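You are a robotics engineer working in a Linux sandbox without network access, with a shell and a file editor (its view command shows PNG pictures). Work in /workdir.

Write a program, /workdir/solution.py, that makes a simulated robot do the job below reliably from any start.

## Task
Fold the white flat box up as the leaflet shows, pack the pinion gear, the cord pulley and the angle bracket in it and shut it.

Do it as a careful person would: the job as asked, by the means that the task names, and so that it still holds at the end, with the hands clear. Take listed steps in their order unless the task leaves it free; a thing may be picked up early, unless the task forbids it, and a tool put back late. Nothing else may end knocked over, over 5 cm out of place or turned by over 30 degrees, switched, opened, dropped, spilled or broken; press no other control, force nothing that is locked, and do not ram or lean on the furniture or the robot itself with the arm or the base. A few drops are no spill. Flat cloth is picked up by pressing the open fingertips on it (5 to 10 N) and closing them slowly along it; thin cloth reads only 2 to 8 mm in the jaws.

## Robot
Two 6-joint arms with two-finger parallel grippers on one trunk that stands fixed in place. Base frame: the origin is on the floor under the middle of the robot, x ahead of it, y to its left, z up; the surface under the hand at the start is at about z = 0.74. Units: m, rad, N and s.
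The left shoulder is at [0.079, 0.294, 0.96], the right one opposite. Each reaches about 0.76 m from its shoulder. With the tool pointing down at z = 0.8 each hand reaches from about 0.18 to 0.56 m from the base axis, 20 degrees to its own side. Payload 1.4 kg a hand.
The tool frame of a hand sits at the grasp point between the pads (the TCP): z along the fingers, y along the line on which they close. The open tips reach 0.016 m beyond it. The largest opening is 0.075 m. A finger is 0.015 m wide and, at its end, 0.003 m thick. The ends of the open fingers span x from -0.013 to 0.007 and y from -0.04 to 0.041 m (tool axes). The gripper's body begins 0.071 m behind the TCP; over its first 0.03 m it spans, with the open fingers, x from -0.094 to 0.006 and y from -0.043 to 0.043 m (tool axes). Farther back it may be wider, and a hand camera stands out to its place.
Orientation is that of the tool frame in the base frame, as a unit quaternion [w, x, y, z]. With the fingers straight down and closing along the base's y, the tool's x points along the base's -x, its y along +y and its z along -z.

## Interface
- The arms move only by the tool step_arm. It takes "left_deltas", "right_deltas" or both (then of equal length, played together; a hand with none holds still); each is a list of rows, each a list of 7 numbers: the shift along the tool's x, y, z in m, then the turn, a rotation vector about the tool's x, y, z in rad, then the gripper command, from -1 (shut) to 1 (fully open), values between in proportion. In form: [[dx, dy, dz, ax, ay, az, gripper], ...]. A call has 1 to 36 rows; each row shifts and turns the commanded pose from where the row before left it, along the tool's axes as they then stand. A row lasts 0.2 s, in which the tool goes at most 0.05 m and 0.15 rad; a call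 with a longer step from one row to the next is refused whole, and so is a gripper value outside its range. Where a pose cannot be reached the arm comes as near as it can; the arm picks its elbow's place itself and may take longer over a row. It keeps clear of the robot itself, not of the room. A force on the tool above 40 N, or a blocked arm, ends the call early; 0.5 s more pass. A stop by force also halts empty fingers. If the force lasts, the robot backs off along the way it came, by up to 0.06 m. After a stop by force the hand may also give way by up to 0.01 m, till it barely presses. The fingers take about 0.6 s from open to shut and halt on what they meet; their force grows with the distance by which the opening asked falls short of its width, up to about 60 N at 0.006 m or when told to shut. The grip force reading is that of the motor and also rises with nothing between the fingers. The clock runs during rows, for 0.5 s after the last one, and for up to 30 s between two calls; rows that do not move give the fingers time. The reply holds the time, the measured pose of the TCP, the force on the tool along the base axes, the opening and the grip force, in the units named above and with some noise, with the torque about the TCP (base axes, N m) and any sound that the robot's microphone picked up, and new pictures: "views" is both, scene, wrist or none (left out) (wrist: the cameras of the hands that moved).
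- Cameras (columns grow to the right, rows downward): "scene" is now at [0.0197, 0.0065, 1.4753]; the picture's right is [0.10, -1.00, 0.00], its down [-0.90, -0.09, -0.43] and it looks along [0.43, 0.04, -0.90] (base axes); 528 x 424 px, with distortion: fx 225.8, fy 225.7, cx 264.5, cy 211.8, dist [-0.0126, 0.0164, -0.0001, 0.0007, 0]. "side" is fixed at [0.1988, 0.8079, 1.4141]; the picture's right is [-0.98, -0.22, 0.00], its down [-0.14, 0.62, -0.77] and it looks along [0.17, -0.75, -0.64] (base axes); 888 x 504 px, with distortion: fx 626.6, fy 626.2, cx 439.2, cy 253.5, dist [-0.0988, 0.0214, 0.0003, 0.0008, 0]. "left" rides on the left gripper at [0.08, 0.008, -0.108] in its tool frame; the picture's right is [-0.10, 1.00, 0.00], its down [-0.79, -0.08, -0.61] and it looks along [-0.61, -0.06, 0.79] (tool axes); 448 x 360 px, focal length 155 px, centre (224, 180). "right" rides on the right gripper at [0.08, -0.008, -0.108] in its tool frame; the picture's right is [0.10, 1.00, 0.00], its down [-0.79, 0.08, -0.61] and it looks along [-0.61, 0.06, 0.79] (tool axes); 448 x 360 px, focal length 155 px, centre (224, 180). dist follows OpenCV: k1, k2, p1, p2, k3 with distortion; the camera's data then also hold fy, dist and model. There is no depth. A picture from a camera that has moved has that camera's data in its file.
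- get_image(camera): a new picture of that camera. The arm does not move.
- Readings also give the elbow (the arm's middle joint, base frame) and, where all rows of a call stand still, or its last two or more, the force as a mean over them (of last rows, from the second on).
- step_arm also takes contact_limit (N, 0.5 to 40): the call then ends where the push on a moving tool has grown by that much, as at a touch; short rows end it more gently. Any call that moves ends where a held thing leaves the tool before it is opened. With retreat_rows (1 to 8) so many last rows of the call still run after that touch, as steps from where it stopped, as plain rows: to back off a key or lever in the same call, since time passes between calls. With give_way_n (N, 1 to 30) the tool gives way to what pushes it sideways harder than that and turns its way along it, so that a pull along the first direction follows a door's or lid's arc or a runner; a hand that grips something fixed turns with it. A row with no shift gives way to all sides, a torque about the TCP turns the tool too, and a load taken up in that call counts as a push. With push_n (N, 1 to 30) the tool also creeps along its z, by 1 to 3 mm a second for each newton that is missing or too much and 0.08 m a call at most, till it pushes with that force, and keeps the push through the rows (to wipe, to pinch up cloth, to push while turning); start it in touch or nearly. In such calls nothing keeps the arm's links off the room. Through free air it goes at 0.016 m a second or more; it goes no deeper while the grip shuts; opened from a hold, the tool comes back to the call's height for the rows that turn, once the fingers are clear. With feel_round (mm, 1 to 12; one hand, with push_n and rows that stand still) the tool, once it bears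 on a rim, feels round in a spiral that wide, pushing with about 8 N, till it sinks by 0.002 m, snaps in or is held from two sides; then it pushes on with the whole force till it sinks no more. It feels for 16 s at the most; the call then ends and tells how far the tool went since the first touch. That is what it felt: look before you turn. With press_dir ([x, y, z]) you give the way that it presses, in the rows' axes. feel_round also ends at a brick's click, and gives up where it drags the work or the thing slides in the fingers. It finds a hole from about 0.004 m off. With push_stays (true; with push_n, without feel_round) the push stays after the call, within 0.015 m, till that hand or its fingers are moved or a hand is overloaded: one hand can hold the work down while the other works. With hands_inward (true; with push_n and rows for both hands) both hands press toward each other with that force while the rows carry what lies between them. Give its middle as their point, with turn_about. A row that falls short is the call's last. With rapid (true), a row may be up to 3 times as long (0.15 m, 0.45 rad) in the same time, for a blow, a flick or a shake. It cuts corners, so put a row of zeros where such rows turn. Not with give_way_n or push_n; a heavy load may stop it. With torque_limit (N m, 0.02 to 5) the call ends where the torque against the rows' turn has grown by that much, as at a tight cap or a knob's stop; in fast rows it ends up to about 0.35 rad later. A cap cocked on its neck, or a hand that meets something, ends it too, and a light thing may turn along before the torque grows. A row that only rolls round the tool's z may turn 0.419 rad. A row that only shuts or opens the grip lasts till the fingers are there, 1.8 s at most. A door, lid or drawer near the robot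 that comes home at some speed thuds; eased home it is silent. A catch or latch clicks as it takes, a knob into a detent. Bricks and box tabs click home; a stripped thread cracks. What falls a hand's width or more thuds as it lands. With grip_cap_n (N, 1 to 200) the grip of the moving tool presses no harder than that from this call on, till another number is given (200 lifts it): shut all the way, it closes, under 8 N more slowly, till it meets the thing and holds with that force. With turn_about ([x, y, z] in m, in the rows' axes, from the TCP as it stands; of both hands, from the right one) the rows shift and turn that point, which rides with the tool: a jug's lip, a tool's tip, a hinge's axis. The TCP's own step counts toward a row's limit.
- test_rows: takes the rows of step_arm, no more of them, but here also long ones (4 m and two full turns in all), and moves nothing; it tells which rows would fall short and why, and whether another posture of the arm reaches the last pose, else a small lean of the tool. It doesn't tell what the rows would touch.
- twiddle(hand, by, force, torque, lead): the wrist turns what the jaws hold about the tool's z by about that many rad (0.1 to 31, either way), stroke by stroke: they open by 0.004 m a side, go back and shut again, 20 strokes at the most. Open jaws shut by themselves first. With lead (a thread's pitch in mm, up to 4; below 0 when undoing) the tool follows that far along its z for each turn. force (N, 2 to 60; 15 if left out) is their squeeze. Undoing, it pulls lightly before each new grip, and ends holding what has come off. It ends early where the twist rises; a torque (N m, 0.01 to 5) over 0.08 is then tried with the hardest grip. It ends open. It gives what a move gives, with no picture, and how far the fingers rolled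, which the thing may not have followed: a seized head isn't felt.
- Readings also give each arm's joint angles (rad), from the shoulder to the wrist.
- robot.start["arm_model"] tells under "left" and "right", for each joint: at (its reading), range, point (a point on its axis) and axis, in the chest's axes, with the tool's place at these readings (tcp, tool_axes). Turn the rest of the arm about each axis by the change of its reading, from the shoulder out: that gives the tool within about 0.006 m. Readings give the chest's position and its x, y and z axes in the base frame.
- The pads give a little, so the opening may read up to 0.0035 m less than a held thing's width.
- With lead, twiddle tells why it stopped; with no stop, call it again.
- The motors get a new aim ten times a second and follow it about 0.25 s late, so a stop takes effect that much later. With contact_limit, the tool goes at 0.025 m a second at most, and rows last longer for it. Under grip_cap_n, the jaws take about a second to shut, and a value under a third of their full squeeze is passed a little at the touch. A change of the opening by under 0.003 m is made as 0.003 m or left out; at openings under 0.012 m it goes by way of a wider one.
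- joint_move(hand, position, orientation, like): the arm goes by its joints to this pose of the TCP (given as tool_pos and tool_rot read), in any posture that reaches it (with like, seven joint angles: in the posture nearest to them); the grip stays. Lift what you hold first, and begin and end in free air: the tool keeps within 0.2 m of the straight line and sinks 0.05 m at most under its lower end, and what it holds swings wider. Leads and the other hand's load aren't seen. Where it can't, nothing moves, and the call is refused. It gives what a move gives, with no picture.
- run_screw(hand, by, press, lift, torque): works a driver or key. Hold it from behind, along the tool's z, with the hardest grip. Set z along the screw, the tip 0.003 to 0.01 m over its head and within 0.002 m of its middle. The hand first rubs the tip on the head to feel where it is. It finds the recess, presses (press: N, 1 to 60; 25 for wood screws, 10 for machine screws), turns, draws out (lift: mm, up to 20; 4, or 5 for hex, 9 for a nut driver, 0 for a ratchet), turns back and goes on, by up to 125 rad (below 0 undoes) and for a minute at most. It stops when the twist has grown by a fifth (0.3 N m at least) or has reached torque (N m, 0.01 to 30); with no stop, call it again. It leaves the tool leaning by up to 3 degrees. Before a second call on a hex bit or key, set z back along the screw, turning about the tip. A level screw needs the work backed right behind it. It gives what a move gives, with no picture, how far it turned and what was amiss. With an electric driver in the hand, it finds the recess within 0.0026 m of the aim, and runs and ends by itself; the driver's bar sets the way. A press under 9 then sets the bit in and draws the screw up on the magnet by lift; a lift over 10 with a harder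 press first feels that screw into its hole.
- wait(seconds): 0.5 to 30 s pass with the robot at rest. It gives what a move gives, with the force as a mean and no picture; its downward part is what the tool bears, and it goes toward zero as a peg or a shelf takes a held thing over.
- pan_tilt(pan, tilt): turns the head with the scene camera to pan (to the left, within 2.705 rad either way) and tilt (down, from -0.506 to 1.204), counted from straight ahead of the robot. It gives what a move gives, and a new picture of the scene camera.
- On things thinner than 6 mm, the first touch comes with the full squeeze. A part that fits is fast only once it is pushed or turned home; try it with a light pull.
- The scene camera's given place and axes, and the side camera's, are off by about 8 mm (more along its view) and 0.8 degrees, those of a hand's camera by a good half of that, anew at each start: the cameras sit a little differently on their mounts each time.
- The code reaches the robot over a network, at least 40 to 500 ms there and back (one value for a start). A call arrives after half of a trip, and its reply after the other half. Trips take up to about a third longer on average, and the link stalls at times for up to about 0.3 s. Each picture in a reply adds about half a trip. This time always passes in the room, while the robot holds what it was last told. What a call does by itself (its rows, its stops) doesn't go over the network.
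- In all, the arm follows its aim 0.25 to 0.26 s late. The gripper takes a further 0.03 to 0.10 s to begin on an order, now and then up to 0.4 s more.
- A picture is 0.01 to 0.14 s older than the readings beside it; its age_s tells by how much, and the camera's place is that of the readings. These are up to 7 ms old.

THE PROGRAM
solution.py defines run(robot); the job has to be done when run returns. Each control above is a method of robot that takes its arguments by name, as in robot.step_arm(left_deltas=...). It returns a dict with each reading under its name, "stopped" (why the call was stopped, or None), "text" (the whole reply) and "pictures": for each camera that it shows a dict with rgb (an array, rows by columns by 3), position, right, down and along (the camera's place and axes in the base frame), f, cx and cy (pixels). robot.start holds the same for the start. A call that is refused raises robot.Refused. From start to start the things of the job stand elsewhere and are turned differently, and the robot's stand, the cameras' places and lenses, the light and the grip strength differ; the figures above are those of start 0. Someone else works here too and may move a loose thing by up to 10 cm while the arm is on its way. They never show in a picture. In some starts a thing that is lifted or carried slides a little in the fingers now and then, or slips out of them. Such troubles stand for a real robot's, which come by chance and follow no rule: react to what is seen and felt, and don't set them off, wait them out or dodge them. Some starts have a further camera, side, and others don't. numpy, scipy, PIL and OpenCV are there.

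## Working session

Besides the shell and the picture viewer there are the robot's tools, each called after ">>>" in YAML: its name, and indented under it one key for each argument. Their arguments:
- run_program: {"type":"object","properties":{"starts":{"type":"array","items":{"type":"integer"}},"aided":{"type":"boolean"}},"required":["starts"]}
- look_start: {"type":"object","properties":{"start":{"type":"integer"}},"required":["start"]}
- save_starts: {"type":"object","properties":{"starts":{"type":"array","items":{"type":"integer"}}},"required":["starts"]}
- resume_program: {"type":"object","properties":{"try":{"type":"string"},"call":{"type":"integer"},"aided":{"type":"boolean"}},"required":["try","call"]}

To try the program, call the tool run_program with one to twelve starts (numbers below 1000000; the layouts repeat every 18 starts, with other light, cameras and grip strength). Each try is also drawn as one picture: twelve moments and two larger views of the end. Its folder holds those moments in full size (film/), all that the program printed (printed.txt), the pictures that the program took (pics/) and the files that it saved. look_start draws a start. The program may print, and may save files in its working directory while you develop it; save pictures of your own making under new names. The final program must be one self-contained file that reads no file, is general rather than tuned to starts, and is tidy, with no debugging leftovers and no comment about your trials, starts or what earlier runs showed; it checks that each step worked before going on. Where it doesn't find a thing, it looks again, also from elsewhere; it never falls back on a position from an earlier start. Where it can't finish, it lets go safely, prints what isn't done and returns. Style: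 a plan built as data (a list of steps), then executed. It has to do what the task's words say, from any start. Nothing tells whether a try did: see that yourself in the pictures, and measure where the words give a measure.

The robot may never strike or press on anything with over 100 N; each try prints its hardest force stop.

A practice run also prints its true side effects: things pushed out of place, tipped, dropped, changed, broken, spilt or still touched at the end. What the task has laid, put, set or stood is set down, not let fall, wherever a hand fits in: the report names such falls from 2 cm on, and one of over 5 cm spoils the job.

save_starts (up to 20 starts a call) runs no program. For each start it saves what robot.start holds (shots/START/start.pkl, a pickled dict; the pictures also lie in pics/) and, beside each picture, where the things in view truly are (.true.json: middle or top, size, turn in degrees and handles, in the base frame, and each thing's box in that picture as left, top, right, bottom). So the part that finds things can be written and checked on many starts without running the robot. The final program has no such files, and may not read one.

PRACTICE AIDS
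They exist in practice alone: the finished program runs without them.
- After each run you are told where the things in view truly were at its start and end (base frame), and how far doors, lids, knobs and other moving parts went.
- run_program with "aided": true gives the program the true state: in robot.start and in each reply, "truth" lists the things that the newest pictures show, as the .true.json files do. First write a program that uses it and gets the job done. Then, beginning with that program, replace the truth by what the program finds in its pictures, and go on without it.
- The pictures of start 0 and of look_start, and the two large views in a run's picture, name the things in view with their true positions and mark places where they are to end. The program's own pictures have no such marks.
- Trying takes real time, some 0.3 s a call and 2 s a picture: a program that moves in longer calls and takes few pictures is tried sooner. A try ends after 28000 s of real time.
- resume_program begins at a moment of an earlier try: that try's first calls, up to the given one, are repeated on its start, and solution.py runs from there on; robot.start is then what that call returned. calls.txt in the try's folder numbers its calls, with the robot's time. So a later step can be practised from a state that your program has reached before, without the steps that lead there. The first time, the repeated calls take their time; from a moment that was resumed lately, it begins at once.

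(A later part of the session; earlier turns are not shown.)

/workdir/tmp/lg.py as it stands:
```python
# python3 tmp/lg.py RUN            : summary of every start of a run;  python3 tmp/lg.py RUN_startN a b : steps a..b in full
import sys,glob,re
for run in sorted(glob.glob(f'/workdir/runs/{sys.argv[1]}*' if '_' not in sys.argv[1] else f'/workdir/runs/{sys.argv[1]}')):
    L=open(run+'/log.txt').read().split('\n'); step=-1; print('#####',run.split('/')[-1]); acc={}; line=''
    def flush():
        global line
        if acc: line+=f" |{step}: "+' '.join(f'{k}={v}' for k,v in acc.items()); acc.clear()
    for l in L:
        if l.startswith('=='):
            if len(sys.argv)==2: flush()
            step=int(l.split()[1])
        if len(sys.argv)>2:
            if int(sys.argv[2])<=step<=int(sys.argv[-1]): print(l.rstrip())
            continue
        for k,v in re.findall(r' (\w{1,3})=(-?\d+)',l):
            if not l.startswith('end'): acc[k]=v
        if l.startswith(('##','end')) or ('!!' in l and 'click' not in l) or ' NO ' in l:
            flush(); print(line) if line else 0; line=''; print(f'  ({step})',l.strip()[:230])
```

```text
truly, at the start (base frame, m): white flat box middle [0.276, -0.071, 0.741], turned -94.0 degrees; pinion gear middle [0.463, 0.112, 0.751], turned 81.0 degrees; white flat box inside top [0.278, -0.071, 0.743], turned -94.0 degrees; cord pulley middle [0.382, -0.277, 0.75], turned -163.0 degrees; angle bracket middle [0.238, -0.252, 0.751], turned 166.0 degrees; white flat box left side middle [0.283, 0.034, 0.741], turned to 0.0 degrees (shut 90.0, open 0.0); white flat box left front ear middle [0.202, 0.039, 0.741], turned to 0.0 degrees (shut 90.0, open 0.0); white flat box left back ear middle [0.364, 0.028, 0.741], turned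 to 0.0 degrees (shut 90.0, open 0.0); white flat box front wall middle [0.195, -0.065, 0.741], turned to -0.0 degrees (shut 90.0, open 0.0); white flat box right back ear middle [0.349, -0.181, 0.741], turned to 0.0 degrees (shut 90.0, open 0.0); white flat box back wall middle [0.357, -0.077, 0.741], turned to -0.0 degrees (shut 90.0, open 0.0); white flat box wall top middle [0.173, -0.064, 0.741], turned to -0.0 degrees (shut 90.0, open 0.0); white flat box inner wall middle [0.152, -0.062, 0.741], turned to -0.0 degrees (shut 90.0, open 0.0); white flat box right lid wing middle [0.429, -0.178, 0.741], turned to 0.0 degrees (shut 90.0, open 0.0); white flat box right side middle [0.269, -0.176, 0.741], turned to 0.0 degrees (shut 90.0, open 0.0); white flat box left lid wing middle [0.442, 0.013, 0.741], turned to 0.0 degrees (shut 90.0, open 0.0)
truly, at the end (base frame, m): white flat box middle [0.373, -0.023, 0.741], turned -1.0 degrees; pinion gear middle [0.324, -0.022, 0.754], turned 96.0 degrees; white flat box inside top [0.373, -0.021, 0.743], turned -1.0 degrees; cord pulley middle [0.361, 0.008, 0.753], turned -162.0 degrees; angle bracket middle [0.393, -0.032, 0.754], turned 180.0 degrees; white flat box wall top middle [0.372, -0.083, 0.779], turned to 86.4 degrees (shut 90.0, open 0.0); white flat box left front ear middle [0.308, -0.082, 0.76], turned to 89.5 degrees (shut 90.0, open 0.0); white flat box front wall middle [0.372, -0.086, 0.76], turned to 89.2 degrees (shut 90.0, open 0.0); white flat box inner wall middle [0.372, -0.079, 0.761], turned to 92.4 degrees (shut 90.0, open 0.0); white flat box lid flap middle [0.372, -0.074, 0.758], turned to 82.5 degrees (shut 90.0, open 0.0); white flat box right front ear middle [0.436, -0.083,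 0.76], turned to 89.5 degrees (shut 90.0, open 0.0); white flat box left back ear middle [0.308, 0.037, 0.76], turned to 89.2 degrees (shut 90.0, open 0.0); white flat box back wall middle [0.374, 0.041, 0.76], turned to 86.3 degrees (shut 90.0, open 0.0); white flat box left side middle [0.286, -0.022, 0.76], turned to 89.8 degrees (shut 90.0, open 0.0); white flat box left lid wing middle [0.291, -0.016, 0.762], turned to 90.8 degrees (shut 90.0, open 0.0); white flat box lid middle [0.373, -0.016, 0.775], turned to 96.6 degrees (shut 90.0, open 0.0)
truly, parts that move: white flat box left side turns from 90 (shut) to 0 (open) degrees: 0 at the start, 0 to 142.5 on the way, 89.8 at the end; white flat box left front ear turns from 90 (shut) to 0 (open) degrees: 0 at the start, -18.7 to 149 on the way, 89.5 at the end; white flat box left back ear turns from 90 (shut) to 0 (open) degrees: 0 at the start, -18.7 to 150.3 on the way, 89.2 at the end; white flat box front wall turns from 90 (shut) to 0 (open) degrees: -0 at the start, -0.1 to 90.7 on the way, 89.2 at the end; white flat box right back ear turns from 90 (shut) to 0 (open) degrees: 0 at the start, -26.8 to 143.2 on the way, 89.2 at the end; white flat box back wall turns from 90 (shut) to 0 (open) degrees: -0 at the start, -5.2 to 90.9 on the way, 86.3 at the end; white flat box wall top turns from 90 (shut) to 0 (open) degrees: -0 at the start, -0 to 98.4 on the way, 86.4 at the end; white flat box inner wall turns from 90 (shut) to 0 (open) degrees: -0 at the start, -0 to 110.5 on the way, 92.4 at the end
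[312] The box is folded, packed and shut.

start 85: the program ran to its end; ended at 721 s after 318 calls; force stops 0; side effects: none; picture: runs/079_start85/film.png
truly, at the start (base frame, m): white flat box middle [0.365, 0.139, 0.741], turned -126.0 degrees; pinion gear middle [0.446, 0.39, 0.751], turned 56.0 degrees; white flat box inside top [0.366, 0.138, 0.743], turned -126.0 degrees; cord pulley middle [0.454, -0.157, 0.75], turned -17.0 degrees; angle bracket middle [0.274, -0.168, 0.751], turned -115.0 degrees; white flat box right side middle [0.303, 0.054, 0.741], turned to 0.0 degrees (shut 90.0, open 0.0); white flat box right back ear middle [0.368, 0.007, 0.741], turned to 0.0 degrees (shut 90.0, open 0.0); white flat box wall top middle [0.282, 0.2, 0.741], turned to -0.0 degrees (shut 90.0, open 0.0); white flat box front wall middle [0.299, 0.187, 0.741], turned to -0.0 degrees (shut 90.0, open 0.0); white flat box inner wall middle [0.264, 0.212, 0.741], turned to -0.0 degrees (shut 90.0, open 0.0); white flat box left front ear middle [0.361, 0.272, 0.741], turned to 0.0 degrees (shut 90.0, open 0.0); white flat box right front ear middle [0.237, 0.103, 0.741], turned to -0.0 degrees (shut 90.0, open 0.0); white flat box right lid wing middle [0.437, -0.033, 0.741], turned to 0.0 degrees (shut 90.0, open 0.0); white flat box left side middle [0.427, 0.223, 0.741], turned to 0.0 degrees (shut 90.0, open 0.0); white flat box back wall middle [0.43, 0.091, 0.741], turned to -0.0 degrees (shut 90.0, open 0.0); white flat box left back ear middle [0.492, 0.176, 0.741], turned to 0.0 degrees (shut 90.0, open 0.0)
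truly, at the end (base frame, m): white flat box middle [0.373, -0.016, 0.741], turned 1.0 degrees; pinion gear middle [0.319, -0.014, 0.754], turned 55.0 degrees; white flat box inside top [0.373, -0.014, 0.743], turned 1.0 degrees; cord pulley middle [0.36, 0.012, 0.753], turned -32.0 degrees; angle bracket middle [0.393, -0.026, 0.754], turned -177.0 degrees; white flat box wall top middle [0.374, -0.076, 0.779], turned to 84.7 degrees (shut 90.0, open 0.0); white flat box left front ear middle [0.31, -0.077, 0.76], turned to 89.5 degrees (shut 90.0, open 0.0); white flat box front wall middle [0.374, -0.079, 0.76], turned to 89.2 degrees (shut 90.0, open 0.0); white flat box inner wall middle [0.374, -0.072, 0.761], turned to 94.2 degrees (shut 90.0, open 0.0); white flat box lid flap middle [0.374, -0.067, 0.76], turned to 83.0 degrees (shut 90.0, open 0.0); white flat box right front ear middle [0.438, -0.074, 0.76], turned to 89.5 degrees (shut 90.0, open 0.0); white flat box left back ear middle [0.306, 0.042, 0.76], turned to 89.2 degrees (shut 90.0, open 0.0); white flat box back wall middle [0.371, 0.048, 0.76], turned to 86.2 degrees (shut 90.0, open 0.0); white flat box left side middle [0.286, -0.018, 0.76], turned to 89.8 degrees (shut 90.0, open 0.0); white flat box left lid wing middle [0.291, -0.013, 0.763], turned to 91.7 degrees (shut 90.0, open 0.0); white flat box lid middle [0.373, -0.009, 0.776], turned to 96.1 degrees (shut 90.0, open 0.0)
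truly, parts that move: white flat box right side turns from 90 (shut) to 0 (open) degrees: 0 at the start, 0 to 145.8 on the way, 88.5 at the end; white flat box right back ear turns from 90 (shut) to 0 (open) degrees: 0 at the start, -27.7 to 141.6 on the way, 89.2 at the end; white flat box wall top turns from 90 (shut) to 0 (open) degrees: -0 at the start, -0 to 98.5 on the way, 84.7 at the end; white flat box front wall turns from 90 (shut) to 0 (open) degrees: -0 at the start, -0.1 to 90.7 on the way, 89.2 at the end; white flat box inner wall turns from 90 (shut) to 0 (open) degrees: -0 at the start, -0 to 109.2 on the way, 94.2 at the end; white flat box left front ear turns from 90 (shut) to 0 (open) degrees: 0 at the start, -27 to 148.7 on the way, 89.5 at the end; white flat box right front ear turns from 90 (shut) to 0 (open) degrees: -0 at the start, -27.7 to 148.8 on the way, 89.5 at the end; white flat box right lid wing turns from 90 (shut) to 0 (open) degrees: 0 at the start, 0 to 155.2 on the way, 92.3 at the end
[115] Could not turn the right ears in: an arm fell short of its aim
[317] The box is folded, packed and shut.

start 73: the program ran to its end; ended at 751 s after 308 calls; force stops 0; side effects: none; picture: runs/079_start73/film.png
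truly, at the start (base frame, m): white flat box middle [0.288, 0.094, 0.741], turned -93.0 degrees; pinion gear middle [0.313, 0.309, 0.751], turned -137.0 degrees; white flat box inside top [0.29, 0.094, 0.743], turned -93.0 degrees; cord pulley middle [0.418, -0.144, 0.75], turned -120.0 degrees; angle bracket middle [0.197, -0.146, 0.751], turned 46.0 degrees; white flat box left side middle [0.293, 0.199, 0.741], turned to 0.0 degrees (shut 90.0, open 0.0); white flat box left front ear middle [0.211, 0.202, 0.741], turned to 0.0 degrees (shut 90.0, open 0.0); white flat box left back ear middle [0.374, 0.195, 0.741], turned to 0.0 degrees (shut 90.0, open 0.0); white flat box right side middle [0.283, -0.011, 0.741], turned to 0.0 degrees (shut 90.0, open 0.0); white flat box front wall middle [0.207, 0.098, 0.741], turned to -0.0 degrees (shut 90.0, open 0.0); white flat box right front ear middle [0.202, -0.007, 0.741], turned to 0.0 degrees (shut 90.0, open 0.0); white flat box wall top middle [0.185, 0.099, 0.741], turned to -0.0 degrees (shut 90.0, open 0.0); white flat box back wall middle [0.369, 0.09, 0.741], turned to -0.0 degrees (shut 90.0, open 0.0); white flat box right back ear middle [0.364, -0.015, 0.741], turned to 0.0 degrees (shut 90.0, open 0.0); white flat box inner wall middle [0.164, 0.1, 0.741], turned to 0.0 degrees (shut 90.0, open 0.0); white flat box left lid wing middle [0.452, 0.182, 0.741], turned to 0.0 degrees (shut 90.0, open 0.0)
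truly, at the end (base frame, m): white flat box middle [0.364, -0.024, 0.741], turned 0.0 degrees; pinion gear middle [0.315, -0.022, 0.754], turned -136.0 degrees; white flat box inside top [0.364, -0.022, 0.743], turned 0.0 degrees; cord pulley middle [0.357, 0.009, 0.753], turned -135.0 degrees; angle bracket middle [0.385, -0.032, 0.754], turned -179.0 degrees; white flat box wall top middle [0.364, -0.083, 0.779], turned to 87.2 degrees (shut 90.0, open 0.0); white flat box left front ear middle [0.3, -0.083, 0.76], turned to 89.4 degrees (shut 90.0, open 0.0); white flat box front wall middle [0.364, -0.086, 0.76], turned to 89.2 degrees (shut 90.0, open 0.0); white flat box inner wall middle [0.364, -0.079, 0.761], turned to 91.7 degrees (shut 90.0, open 0.0); white flat box lid flap middle [0.364, -0.075, 0.759], turned to 82.8 degrees (shut 90.0, open 0.0); white flat box right front ear middle [0.427, -0.083, 0.76], turned to 89.4 degrees (shut 90.0, open 0.0); white flat box left back ear middle [0.299, 0.036, 0.76], turned to 89.2 degrees (shut 90.0, open 0.0); white flat box left side middle [0.277, -0.023, 0.76], turned to 89.8 degrees (shut 90.0, open 0.0); white flat box back wall middle [0.364, 0.04, 0.76], turned to 86.2 degrees (shut 90.0, open 0.0); white flat box left lid wing middle [0.282, -0.017, 0.762], turned to 91.3 degrees (shut 90.0, open 0.0); white flat box lid middle [0.364, -0.016, 0.776], turned to 96.3 degrees (shut 90.0, open 0.0)
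truly, parts that move: white flat box left side turns from 90 (shut) to 0 (open) degrees: 0 at the start, 0 to 144.3 on the way, 89.8 at the end; white flat box left front ear turns from 90 (shut) to 0 (open) degrees: 0 at the start, -23.8 to 149 on the way, 89.4 at the end; white flat box left back ear turns from 90 (shut) to 0 (open) degrees: 0 at the start, -23.8 to 149.9 on the way, 89.2 at the end; white flat box right side turns from 90 (shut) to 0 (open) degrees: 0 at the start, 0 to 146.2 on the way, 88.7 at the end; white flat box front wall turns from 90 (shut) to 0 (open) degrees: -0 at the start, -0.1 to 90.7 on the way, 89.2 at the end; white flat box right front ear turns from 90 (shut) to 0 (open) degrees: 0 at the start, -28 to 148.4 on the way, 89.4 at the end; white flat box wall top turns from 90 (shut) to 0 (open) degrees: -0 at the start, -0 to 98.2 on the way, 87.2 at the end; white flat box back wall turns from 90 (shut) to 0 (open) degrees: -0 at the start, -5.6 to 90.8 on the way, 86.2 at the end
[307] The box is folded, packed and shut.

start 76: the program ran to its end; ended at 717 s after 298 calls; force stops 0; side effects: none; picture: runs/079_start76/film.png
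truly, at the start (base frame, m): white flat box middle [0.367, 0.046, 0.741], turned -106.0 degrees; pinion gear middle [0.262, 0.26, 0.751], turned 154.0 degrees; white flat box inside top [0.368, 0.045, 0.743], turned -106.0 degrees; cord pulley middle [0.373, -0.184, 0.75], turned 93.0 degrees; angle bracket middle [0.271, -0.148, 0.751], turned 12.0 degrees; white flat box right back ear middle [0.414, -0.078, 0.741], turned to 0.0 degrees (shut 90.0, open 0.0); white flat box right side middle [0.337, -0.055, 0.741], turned to 0.0 degrees (shut 90.0, open 0.0); white flat box left front ear middle [0.318, 0.169, 0.741], turned to 0.0 degrees (shut 90.0, open 0.0); white flat box front wall middle [0.289, 0.068, 0.741], turned to -0.0 degrees (shut 90.0, open 0.0); white flat box right lid wing middle [0.493, -0.091, 0.741], turned to 0.0 degrees (shut 90.0, open 0.0); white flat box wall top middle [0.268, 0.075, 0.741], turned to -0.0 degrees (shut 90.0, open 0.0); white flat box inner wall middle [0.247, 0.081, 0.741], turned to 0.0 degrees (shut 90.0, open 0.0); white flat box left side middle [0.396, 0.147, 0.741], turned to 0.0 degrees (shut 90.0, open 0.0); white flat box right front ear middle [0.259, -0.032, 0.741], turned to 0.0 degrees (shut 90.0, open 0.0); white flat box back wall middle [0.445, 0.023, 0.741], turned to -0.0 degrees (shut 90.0, open 0.0); white flat box left back ear middle [0.473, 0.124, 0.741], turned to 0.0 degrees (shut 90.0, open 0.0)
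truly, at the end (base frame, m): white flat box middle [0.378, -0.028, 0.741], turned -2.0 degrees; pinion gear middle [0.327, -0.023, 0.754], turned -147.0 degrees; white flat box inside top [0.378, -0.027, 0.743], turned -2.0 degrees; cord pulley middle [0.366, 0.006, 0.753], turned 77.0 degrees; angle bracket middle [0.41, -0.032, 0.754], turned -2.0 degrees; white flat box wall top middle [0.376, -0.088, 0.779], turned to 87.3 degrees (shut 90.0, open 0.0); white flat box left front ear middle [0.312, -0.086, 0.76], turned to 89.5 degrees (shut 90.0, open 0.0); white flat box front wall middle [0.376, -0.091, 0.76], turned to 89.2 degrees (shut 90.0, open 0.0); white flat box inner wall middle [0.376, -0.084, 0.761], turned to 91.6 degrees (shut 90.0, open 0.0); white flat box lid flap middle [0.376, -0.079, 0.759], turned to 82.6 degrees (shut 90.0, open 0.0); white flat box right front ear middle [0.44, -0.09, 0.76], turned to 89.5 degrees (shut 90.0, open 0.0); white flat box left back ear middle [0.315, 0.033, 0.76], turned to 89.2 degrees (shut 90.0, open 0.0); white flat box back wall middle [0.38, 0.035, 0.76], turned to 86.2 degrees (shut 90.0, open 0.0); white flat box left side middle [0.292, -0.026, 0.76], turned to 89.9 degrees (shut 90.0, open 0.0); white flat box lid middle [0.378, -0.021, 0.776], turned to 96.4 degrees (shut 90.0, open 0.0); white flat box left lid wing middle [0.297, -0.02, 0.762], turned to 90.2 degrees (shut 90.0, open 0.0)
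truly, parts that move: white flat box right back ear turns from 90 (shut) to 0 (open) degrees: 0 at the start, -23 to 142.8 on the way, 89.2 at the end; white flat box right side turns from 90 (shut) to 0 (open) degrees: 0 at the start, 0 to 144 on the way, 88.7 at the end; white flat box left front ear turns from 90 (shut) to 0 (open) degrees: 0 at the start, -26.9 to 148.3 on the way, 89.5 at the end; white flat box front wall turns from 90 (shut) to 0 (open) degrees: -0 at the start, -0.1 to 90.7 on the way, 89.2 at the end; white flat box right lid wing turns from 90 (shut) to 0 (open) degrees: 0 at the start, 0 to 154.4 on the way, 91.1 at the end; white flat box wall top turns from 90 (shut) to 0 (open) degrees: -0 at the start, -0 to 98.5 on the way, 87.3 at the end; white flat box inner wall turns from 90 (shut) to 0 (open) degrees: 0 at the start, -0.2 to 110.2 on the way, 91.6 at the end; white flat box left side turns from 90 (shut) to 0 (open) degrees: 0 at the start, 0 to 145.5 on the way, 89.9 at the end
[297] The box is folded, packed and shut.
```

```bash
cd /workdir; python3 tmp/lg.py 079 | head -80
```

```text
##### 079_start73
 |7: rs=87 rbe=-14 rfe=-14 |8: ls=86 lbe=-10 lfe=-10 |9: rs=87 bw=0 l=1 rbe=86 rfe=88 |10: rs=87 ls=86 lbe=89 bw=-2 lfe=89 |11: rs=87 ls=86 bw=0 wt=92 iw=7
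  (11) !! 179 ['stopped in row 5 (right hand): the held thing left the tool; the commanded pose is now the measured one']
 |11: wt=53 iw=1 rfe=83 rs=86 |12: wt=54 fw=28 |13: fw=90 rfe=90 lfe=90 ls=90 wt=98 iw=49 rs=90
  (13) !! 203 ['stopped in row 4 (right hand): the held thing left the tool; the commanded pose is now the measured one']
 |13: iw=101 ls=88 wt=80 rs=88 |14: wt=89 iw=90 |19: iw=92 l=15 lf=2 bw=47 |20: l=-1 rlw=90 lf=-1 |21: llw=92 lf=-1 l=1 |22: bw=45 lf=55 |23: bw=86 lbe=89 l=95 rbe=89 wt=87 lf=84 ls=90
  (23) ## The box is folded, packed and shut.
  (23) end 750 s box[364 -24]0 gear[315 -22 754] pulley[357 9 753] bracket[385 -32 754] ls=90 lbe=89 lfe=89 llw=91 bw=86 fw=89 wt=87 iw=92 l=96 rs=89 rbe=89 rlw=90 lf=83 rfe=89
##### 079_start76
 |7: rs=86 rbe=-11 rfe=-11 |8: ls=86 lfe=-12 lbe=-11 |9: rs=86 rbe=85 bw=-2 l=1 rfe=89 |10: rs=86 bw=-0 ls=87 lbe=86 l=0 lfe=88 |11: rs=86 ls=87 bw=2
  (11) !! 162 ['stopped in row 14 (left hand): the arm was blocked; the commanded pose is now the measured one']
 |11: iw=9 wt=91 bw=-0
  (11) !! 172 ['stopped in row 4 (right hand): the held thing left the tool; the commanded pose is now the measured one']
 |11: iw=1 wt=53 rs=84 rfe=85 |12: iw=1 wt=53 fw=25 |13: fw=90 lfe=90 rfe=91 iw=101 wt=79 rs=88 ls=88 |14: iw=90 wt=89 |19: iw=92 l=14 lf=2 bw=46 |20: l=0 rlw=92 lf=-1 |21: l=-0 llw=91 lf=-1 |22: bw=45 lf=54 l=1 |23: bw=87 lbe=89 rbe=89 l=96 wt=87 lf=84 ls=90
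  (23) ## The box is folded, packed and shut.
  (23) end 716 s box[378 -28]-2 gear[327 -23 754] pulley[366 6 753] bracket[410 -32 754] lfe=90 ls=90 iw=92 wt=87 fw=89 lbe=89 rs=89 rbe=89 rfe=90 rlw=91 bw=86 l=96 llw=90 lf=83
##### 079_start77
 |7: rs=86 rfe=-12 rbe=-12 |8: ls=87 lbe=-13 lfe=-13 |9: rs=86 rbe=85 bw=-2 l=1 rfe=89 |10: rs=87 bw=-0 ls=87 lbe=90 lfe=88 |11: rs=87 ls=89
  (11) !! 172 ['stopped in row 3 (right hand): the force on the tool passed its limit at 40 N (the readings are from after the stop); the commanded pose is now the me']
  (11) ## Could not crease the front wall's top: an arm was stopped in row 3 (right hand): the force on the tool passed its limit at 40 N (the readings are from after the stop); the commanded pose is now the measured one
 |11: ls=87 iw=8 wt=94
  (11) !! 196 ['stopped in row 4 (right hand): the held thing left the tool; the commanded pose is now the measured one']
 |11: rs=84 iw=2 wt=54 |12: iw=-0 wt=54 fw=29 |13: fw=90 rfe=90 lfe=90 rs=88 iw=101 wt=78 ls=88 |14: iw=92 wt=86
  (17) 266   see r NO 7/92 d[0 0 0] e[-6 -76 -8]
  (17) 267   see s NO 6/77 d[0 0 0] e[-6 -76 -8]
  (17) ## Could not pack the angle bracket: the box is not as it should be
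  (17) 274   see s NO 17/89 d[0 0 0] e[-6 -76 -8]
 |17: rs=91 |19: iw=95 l=16 lf=2 rbe=87 bw=47 |20: l=4 rlw=93 lf=-1 |21: llw=92 l=4 lf=-1 |22: lf=54 |23: bw=87 lbe=90 rbe=90 l=96 wt=84 lf=83 ls=90
  (23) ## The box is folded, packed and shut.
  (23) end 815 s box[377 -22]1 gear[327 -21 754] pulley[368 4 753] bracket[414 -33 754] rfe=90 rs=91 lbe=89 llw=91 ls=90 iw=95 wt=84 fw=89 rbe=89 lfe=90 bw=86 l=97 rlw=92 lf=82
##### 079_start78
 |7: rs=87 rfe=-14 rbe=-14 |8: ls=87 lfe=-16 lbe=-16
  (8) 98   see l NO 22/42 d[0 0 0] e[11 0 0] ls~86/10(87) lbe~-10/10(-14) lfe~-10/10(-14)
 |9: rs=87 bw=-0 l=1 rbe=87 rfe=88 |10: rs=87 ls=88 lbe=87 lfe=89 |11: rs=87 ls=88 fw=1 wt=91 iw=7
  (11) !! 171 ['stopped in row 4 (right hand): the held thing left the tool; the commanded pose is now the measured one']
 |11: wt=53 iw=1 rs=85 |12: wt=53 fw=24 |13: fw=89 rfe=92 lfe=90 wt=98 iw=46 rs=90 ls=90
  (13) !! 195 ['stopped in row 4 (right hand): the held thing left the tool; the commanded pose is now the measured one']
 |13: iw=103 rfe=90 ls=88 wt=78 rs=88
  (13) !! 207 ['stopped in row 5 (right hand): the force on the tool passed its limit at 40 N (the readings are from after the stop); the commanded pose is now the me']
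 |14: wt=89 iw=90 |19: iw=93 l=15 lf=2 bw=46 |20: l=1
  (20) 266   see l NO 43/85 d[0 0 0] e[11 -3 -1]
 |20: rlw=92 lf=-1 |21: llw=92 lf=-1 |22: lf=54 |23: bw=86 lbe=90 l=97 rbe=90 wt=86 lf=82
  (23) ## The box is folded, packed and shut.
  (23) end 683 s box[360 -24]1 gear[311 -21 754] pulley[347 9 753] bracket[395 -31 754] ls=90 lfe=90 lbe=89 fw=89 wt=86 iw=92 bw=86 llw=91 l=97 rs=89 rfe=90 rbe=89 rlw=92 lf=82
##### 079_start80
 |7: rs=87 rfe=-14 rbe=-14 |8: ls=86 lfe=-11 lbe=-11
  (8) 97   see l NO 17/45 d[0 0 0] e[-9 5 1] ls~86/10(86) lbe~-10/10(-9) lfe~-10/10(-9)
 |9: rs=87 rbe=85 bw=-2 l=1 rfe=89 |10: rs=87 bw=-1 ls=86 lbe=87 lfe=88 |11: rs=87 ls=86 bw=0
  (11) !! 163 ['stopped in row 14 (left hand): the arm was blocked; the commanded pose is now the measured one']
 |11: iw=11 wt=92
  (11) !! 173 ['stopped in row 4 (right hand): the held thing left the tool; the commanded pose is now the measured one']
 |11: iw=1 wt=54 rs=86 |12: iw=2 wt=54 fw=22 |13: fw=91 lfe=90 rfe=90 rs=88 iw=100 wt=79 ls=88 |14: iw=90 wt=89 fw=89 |19: iw=92 l=14 lf=2 bw=46 |20: l=1
  (20) 261   see l NO 50/95 d[0 0 0] e[-6 2 1]
 |20: rlw=92 l=1 lf=-1 |21: llw=91 lf=-1 bw=45 |22: lf=55 |23: bw=87 rbe=89 lbe=89 l=96 wt=87 lf=84
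  (23) ## The box is folded, packed and shut.
  (23) end 731 s box[377 -30]-2 gear[326 -25 754] pulley[366 3 753] bracket[413 -39 754] lfe=90 rs=89 rfe=90 rbe=89 iw=92 wt=87 ls=90 fw=89 rlw=92 bw=86 lbe=89 l=96 llw=91 lf=83
##### 079_start81
 |7: rs=87 rfe=-14 rbe=-14 |8: ls=88 lfe=-16 lbe=-16 |9: rs=88 rbe=87 bw=-0 l=1 rfe=88 |10: rs=88 ls=88 bw=-2 lbe=87 l=1 lfe=89 |11: rs=88 bw=0 ls=88 wt=91 iw=8
  (11) !! 175 ['stopped in row 5 (right hand): the held thing left the tool; the commanded pose is now the measured one']
 |11: rs=86 wt=53 iw=1 |12: wt=53 fw=22 |13: fw=89 rfe=91 rs=88 wt=83 iw=79 ls=88
  (13) !! 201 ['stopped in row 7 (right hand): the force on the tool passed its limit at 40 N (the readings are from after the stop); the commanded pose is now the me']
 |13: wt=71 iw=110
  (13) !! 209 ['stopped in row 6 (right hand): the force on the tool passed its limit at 40 N (the readings are from after the stop); the commanded pose is now the me']
 |13: fw=91 wt=78 iw=100 |14: fw=89 wt=89 iw=90 |19: iw=92 fw=91 l=12 lf=2 bw=46 |20: l=1 rlw=92 lf=-1 |21: l=-1 llw=91 lf=-1 |22: lf=55 l=2 |23: bw=86 rbe=90 lbe=90 l=97 lf=82
  (23) ## The box is folded, packed and shut.
  (23) end 680 s box[366 -22]0 gear[314 -19 754] pulley[355 12 753] bracket[388 -30 754] rs=89 rfe=90 rbe=89 lfe=90 ls=90 rlw=92 fw=89 wt=88 iw=91 bw=86 lbe=89 l=97 llw=91 lf=82
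##### 079_start82
 |7: rs=88 rfe=-16 rbe=-16 |8: ls=86 lfe=-12 lbe=-12 |9: rs=88 bw=-2 l=1 rbe=84 rfe=88 |10: rs=88 bw=-0 ls=86 lbe=90 lfe=89 |11: rs=88 ls=86 bw=1 iw=9 wt=94
  (11) !! 192 ['stopped in row 4 (right hand): the held thing left the tool; the commanded pose is now the measured one']
 |11: iw=1 wt=55 rfe=87 |12: wt=55 fw=25 |13: fw=87 lfe=89 rfe=90 iw=45 wt=99 ls=90 rs=90
  (13) !! 216 ['stopped in row 3 (right hand): the held thing left the tool; the commanded pose is now the measured one']
 |13: iw=100 wt=79 fw=90 ls=88 rs=89 |14: iw=90 wt=89 |19: iw=92 l=15 lf=2 bw=46 |20: l=1 rlw=90 lf=-1 |21: llw=91 lf=-1 |22: lf=55 |23: bw=88 lbe=90 l=96 rbe=90 wt=87 lf=82 ls=90
  (23) ## The box is folded, packed and shut.
  (23) end 746 s box[370 -34]-2 gear[318 -27 754] pulley[360 0 753] bracket[391 -40 754] lfe=90 iw=92 wt=87 fw=89 ls=90 lbe=89 rfe=90 lf=82 bw=86 llw=90 rs=89 l=97 rlw=90 rbe=89
##### 079_start83
 |7: rs=87 rfe=-15 rbe=-15 |8: ls=84 lfe=-6 lbe=-6
  (8) 104   see l NO 25/54 d[0 0 0] e[-8 13 3] ls~86/10(84) lbe~-10/10(-6) lfe~-10/10(-6)
 |9: rs=88 rbe=89 rfe=89 |10: rs=88 ls=85 lbe=89 bw=-1 l=2 lfe=88 |11: rs=88 l=-0 ls=85 bw=1
  (11) !! 177 ['stopped in row 14 (left hand): the arm was blocked; the commanded pose is now the measured one']
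 |11: wt=53 iw=1 |12: fw=23 wt=53 |13: fw=90 lfe=90 rfe=90 ls=87 wt=79 iw=101 rs=88 |14: wt=89 iw=90 |19: iw=92 l=15 lf=2 bw=47 |20: l=4Exception ignored on flushing sys.stdout:
BrokenPipeError: [Errno 32] Broken pipe
```

```bash
cd /workdir; cat build.sh; wc -l src/*; ls tries 2>/dev/null | tail -5; ls
```

```text
# sh build.sh            -> final program;  sh build.sh dev ['python lines'] -> with the add-on
cd /workdir; cat src/[a-j]_*.py > solution.py
if [ "$1" = dev ]; then cat src/z_dev.py >> solution.py; echo "$2" >> solution.py; fi
   135 src/a_geo.py
   128 src/b_box.py
   371 src/c_arm.py
   396 src/d_eye.py
    79 src/e_parts.py
   231 src/f_job.py
   217 src/g_parts.py
   316 src/h_tray.py
   261 src/i_lid.py
    94 src/j_plan.py
    95 src/z_dev.py
  2323 total
build.sh
dev
log.txt
mk.sh
pics
runs
shots
solution.py
src
start0
tmp
```

```bash
cd /workdir; python3 tmp/lg.py 079_start85 9 9 2>&1 | cut -c1-260 | head -70
```

```text
##### 079_start85
== 9 turn the right ears in (call 100, 204 s)
101 hold l[-57 137 76]w0.0 box[355 10]-94
102   see l ok 76/87 d[-6 -11 -1] e[-2 -7 -2] lbe~-12/1(-12)
103 hold l[-59 134 4]F[2 0 -12]w0.0
      dz l -0.8
104 fold_ear r[93 84 66]w29.9
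105   see r ok 96/109 d[0 5 0] e[-2 -2 -2]
106 fold_ear r[97 84 19]w29.9
107 fold_ear r[99 84 18]w2.1 rs=80 rbe=-15
108 fold_ear r[80 46 24]w2.3 box[356 8]-93 t1 bw=-6 rbe=141 l=4
110 fold_ear r[62 57 62]F[0 -1 5]w22.1 box[355 10]-94 rs=86 bw=-2 rbe=84 l=1
111   see r ok 150/160 d[0 -4 1] e[-2 -6 -1]
112 fold_ear r[96 -88 63]w40.0
113   see r ok 79/84 d[-2 -1 0] e[-4 -7 -1]
   !! 114 ["right hand out of reach, approached as far as the arm can: row 2 (row 2: the arm would meet the robot's body; short by 0.023 m and 0.0 rad)"]
## Could not turn the right ears in: an arm fell short of its aim
116 withdraw r[102 -85 61]w74.9
117 withdraw l[-80 134 36]w74.9 box[359 17]-93
120   see s ok 94/94 d[7 7 1] e[-1 -6 -1]
121 hold l[-55 138 75]w0.0
122   see l ok 81/90 d[0 -1 0] e[-1 -8 -2]
123 hold l[-57 137 4]F[1 0 -12]w0.0
      dz l -0.7
124 fold_ear r[94 -86 61]w38.0
125   see r ok 84/88 d[-2 1 1] e[-3 -6 -1]
126 fold_ear r[95 -86 18]w38.0
127 fold_ear r[83 -84 20]w2.1 box[359 15]-92 rfe=17 rs=80 bw=0
128 fold_ear r[76 -33 21]w2.1 box[358 17]-93 rfe=149 bw=-2
130 fold_ear r[58 -59 64]w22.1 rfe=89 rs=87
131   see r ok 117/120 d[-1 1 -1] e[-3 -6 -1]
```

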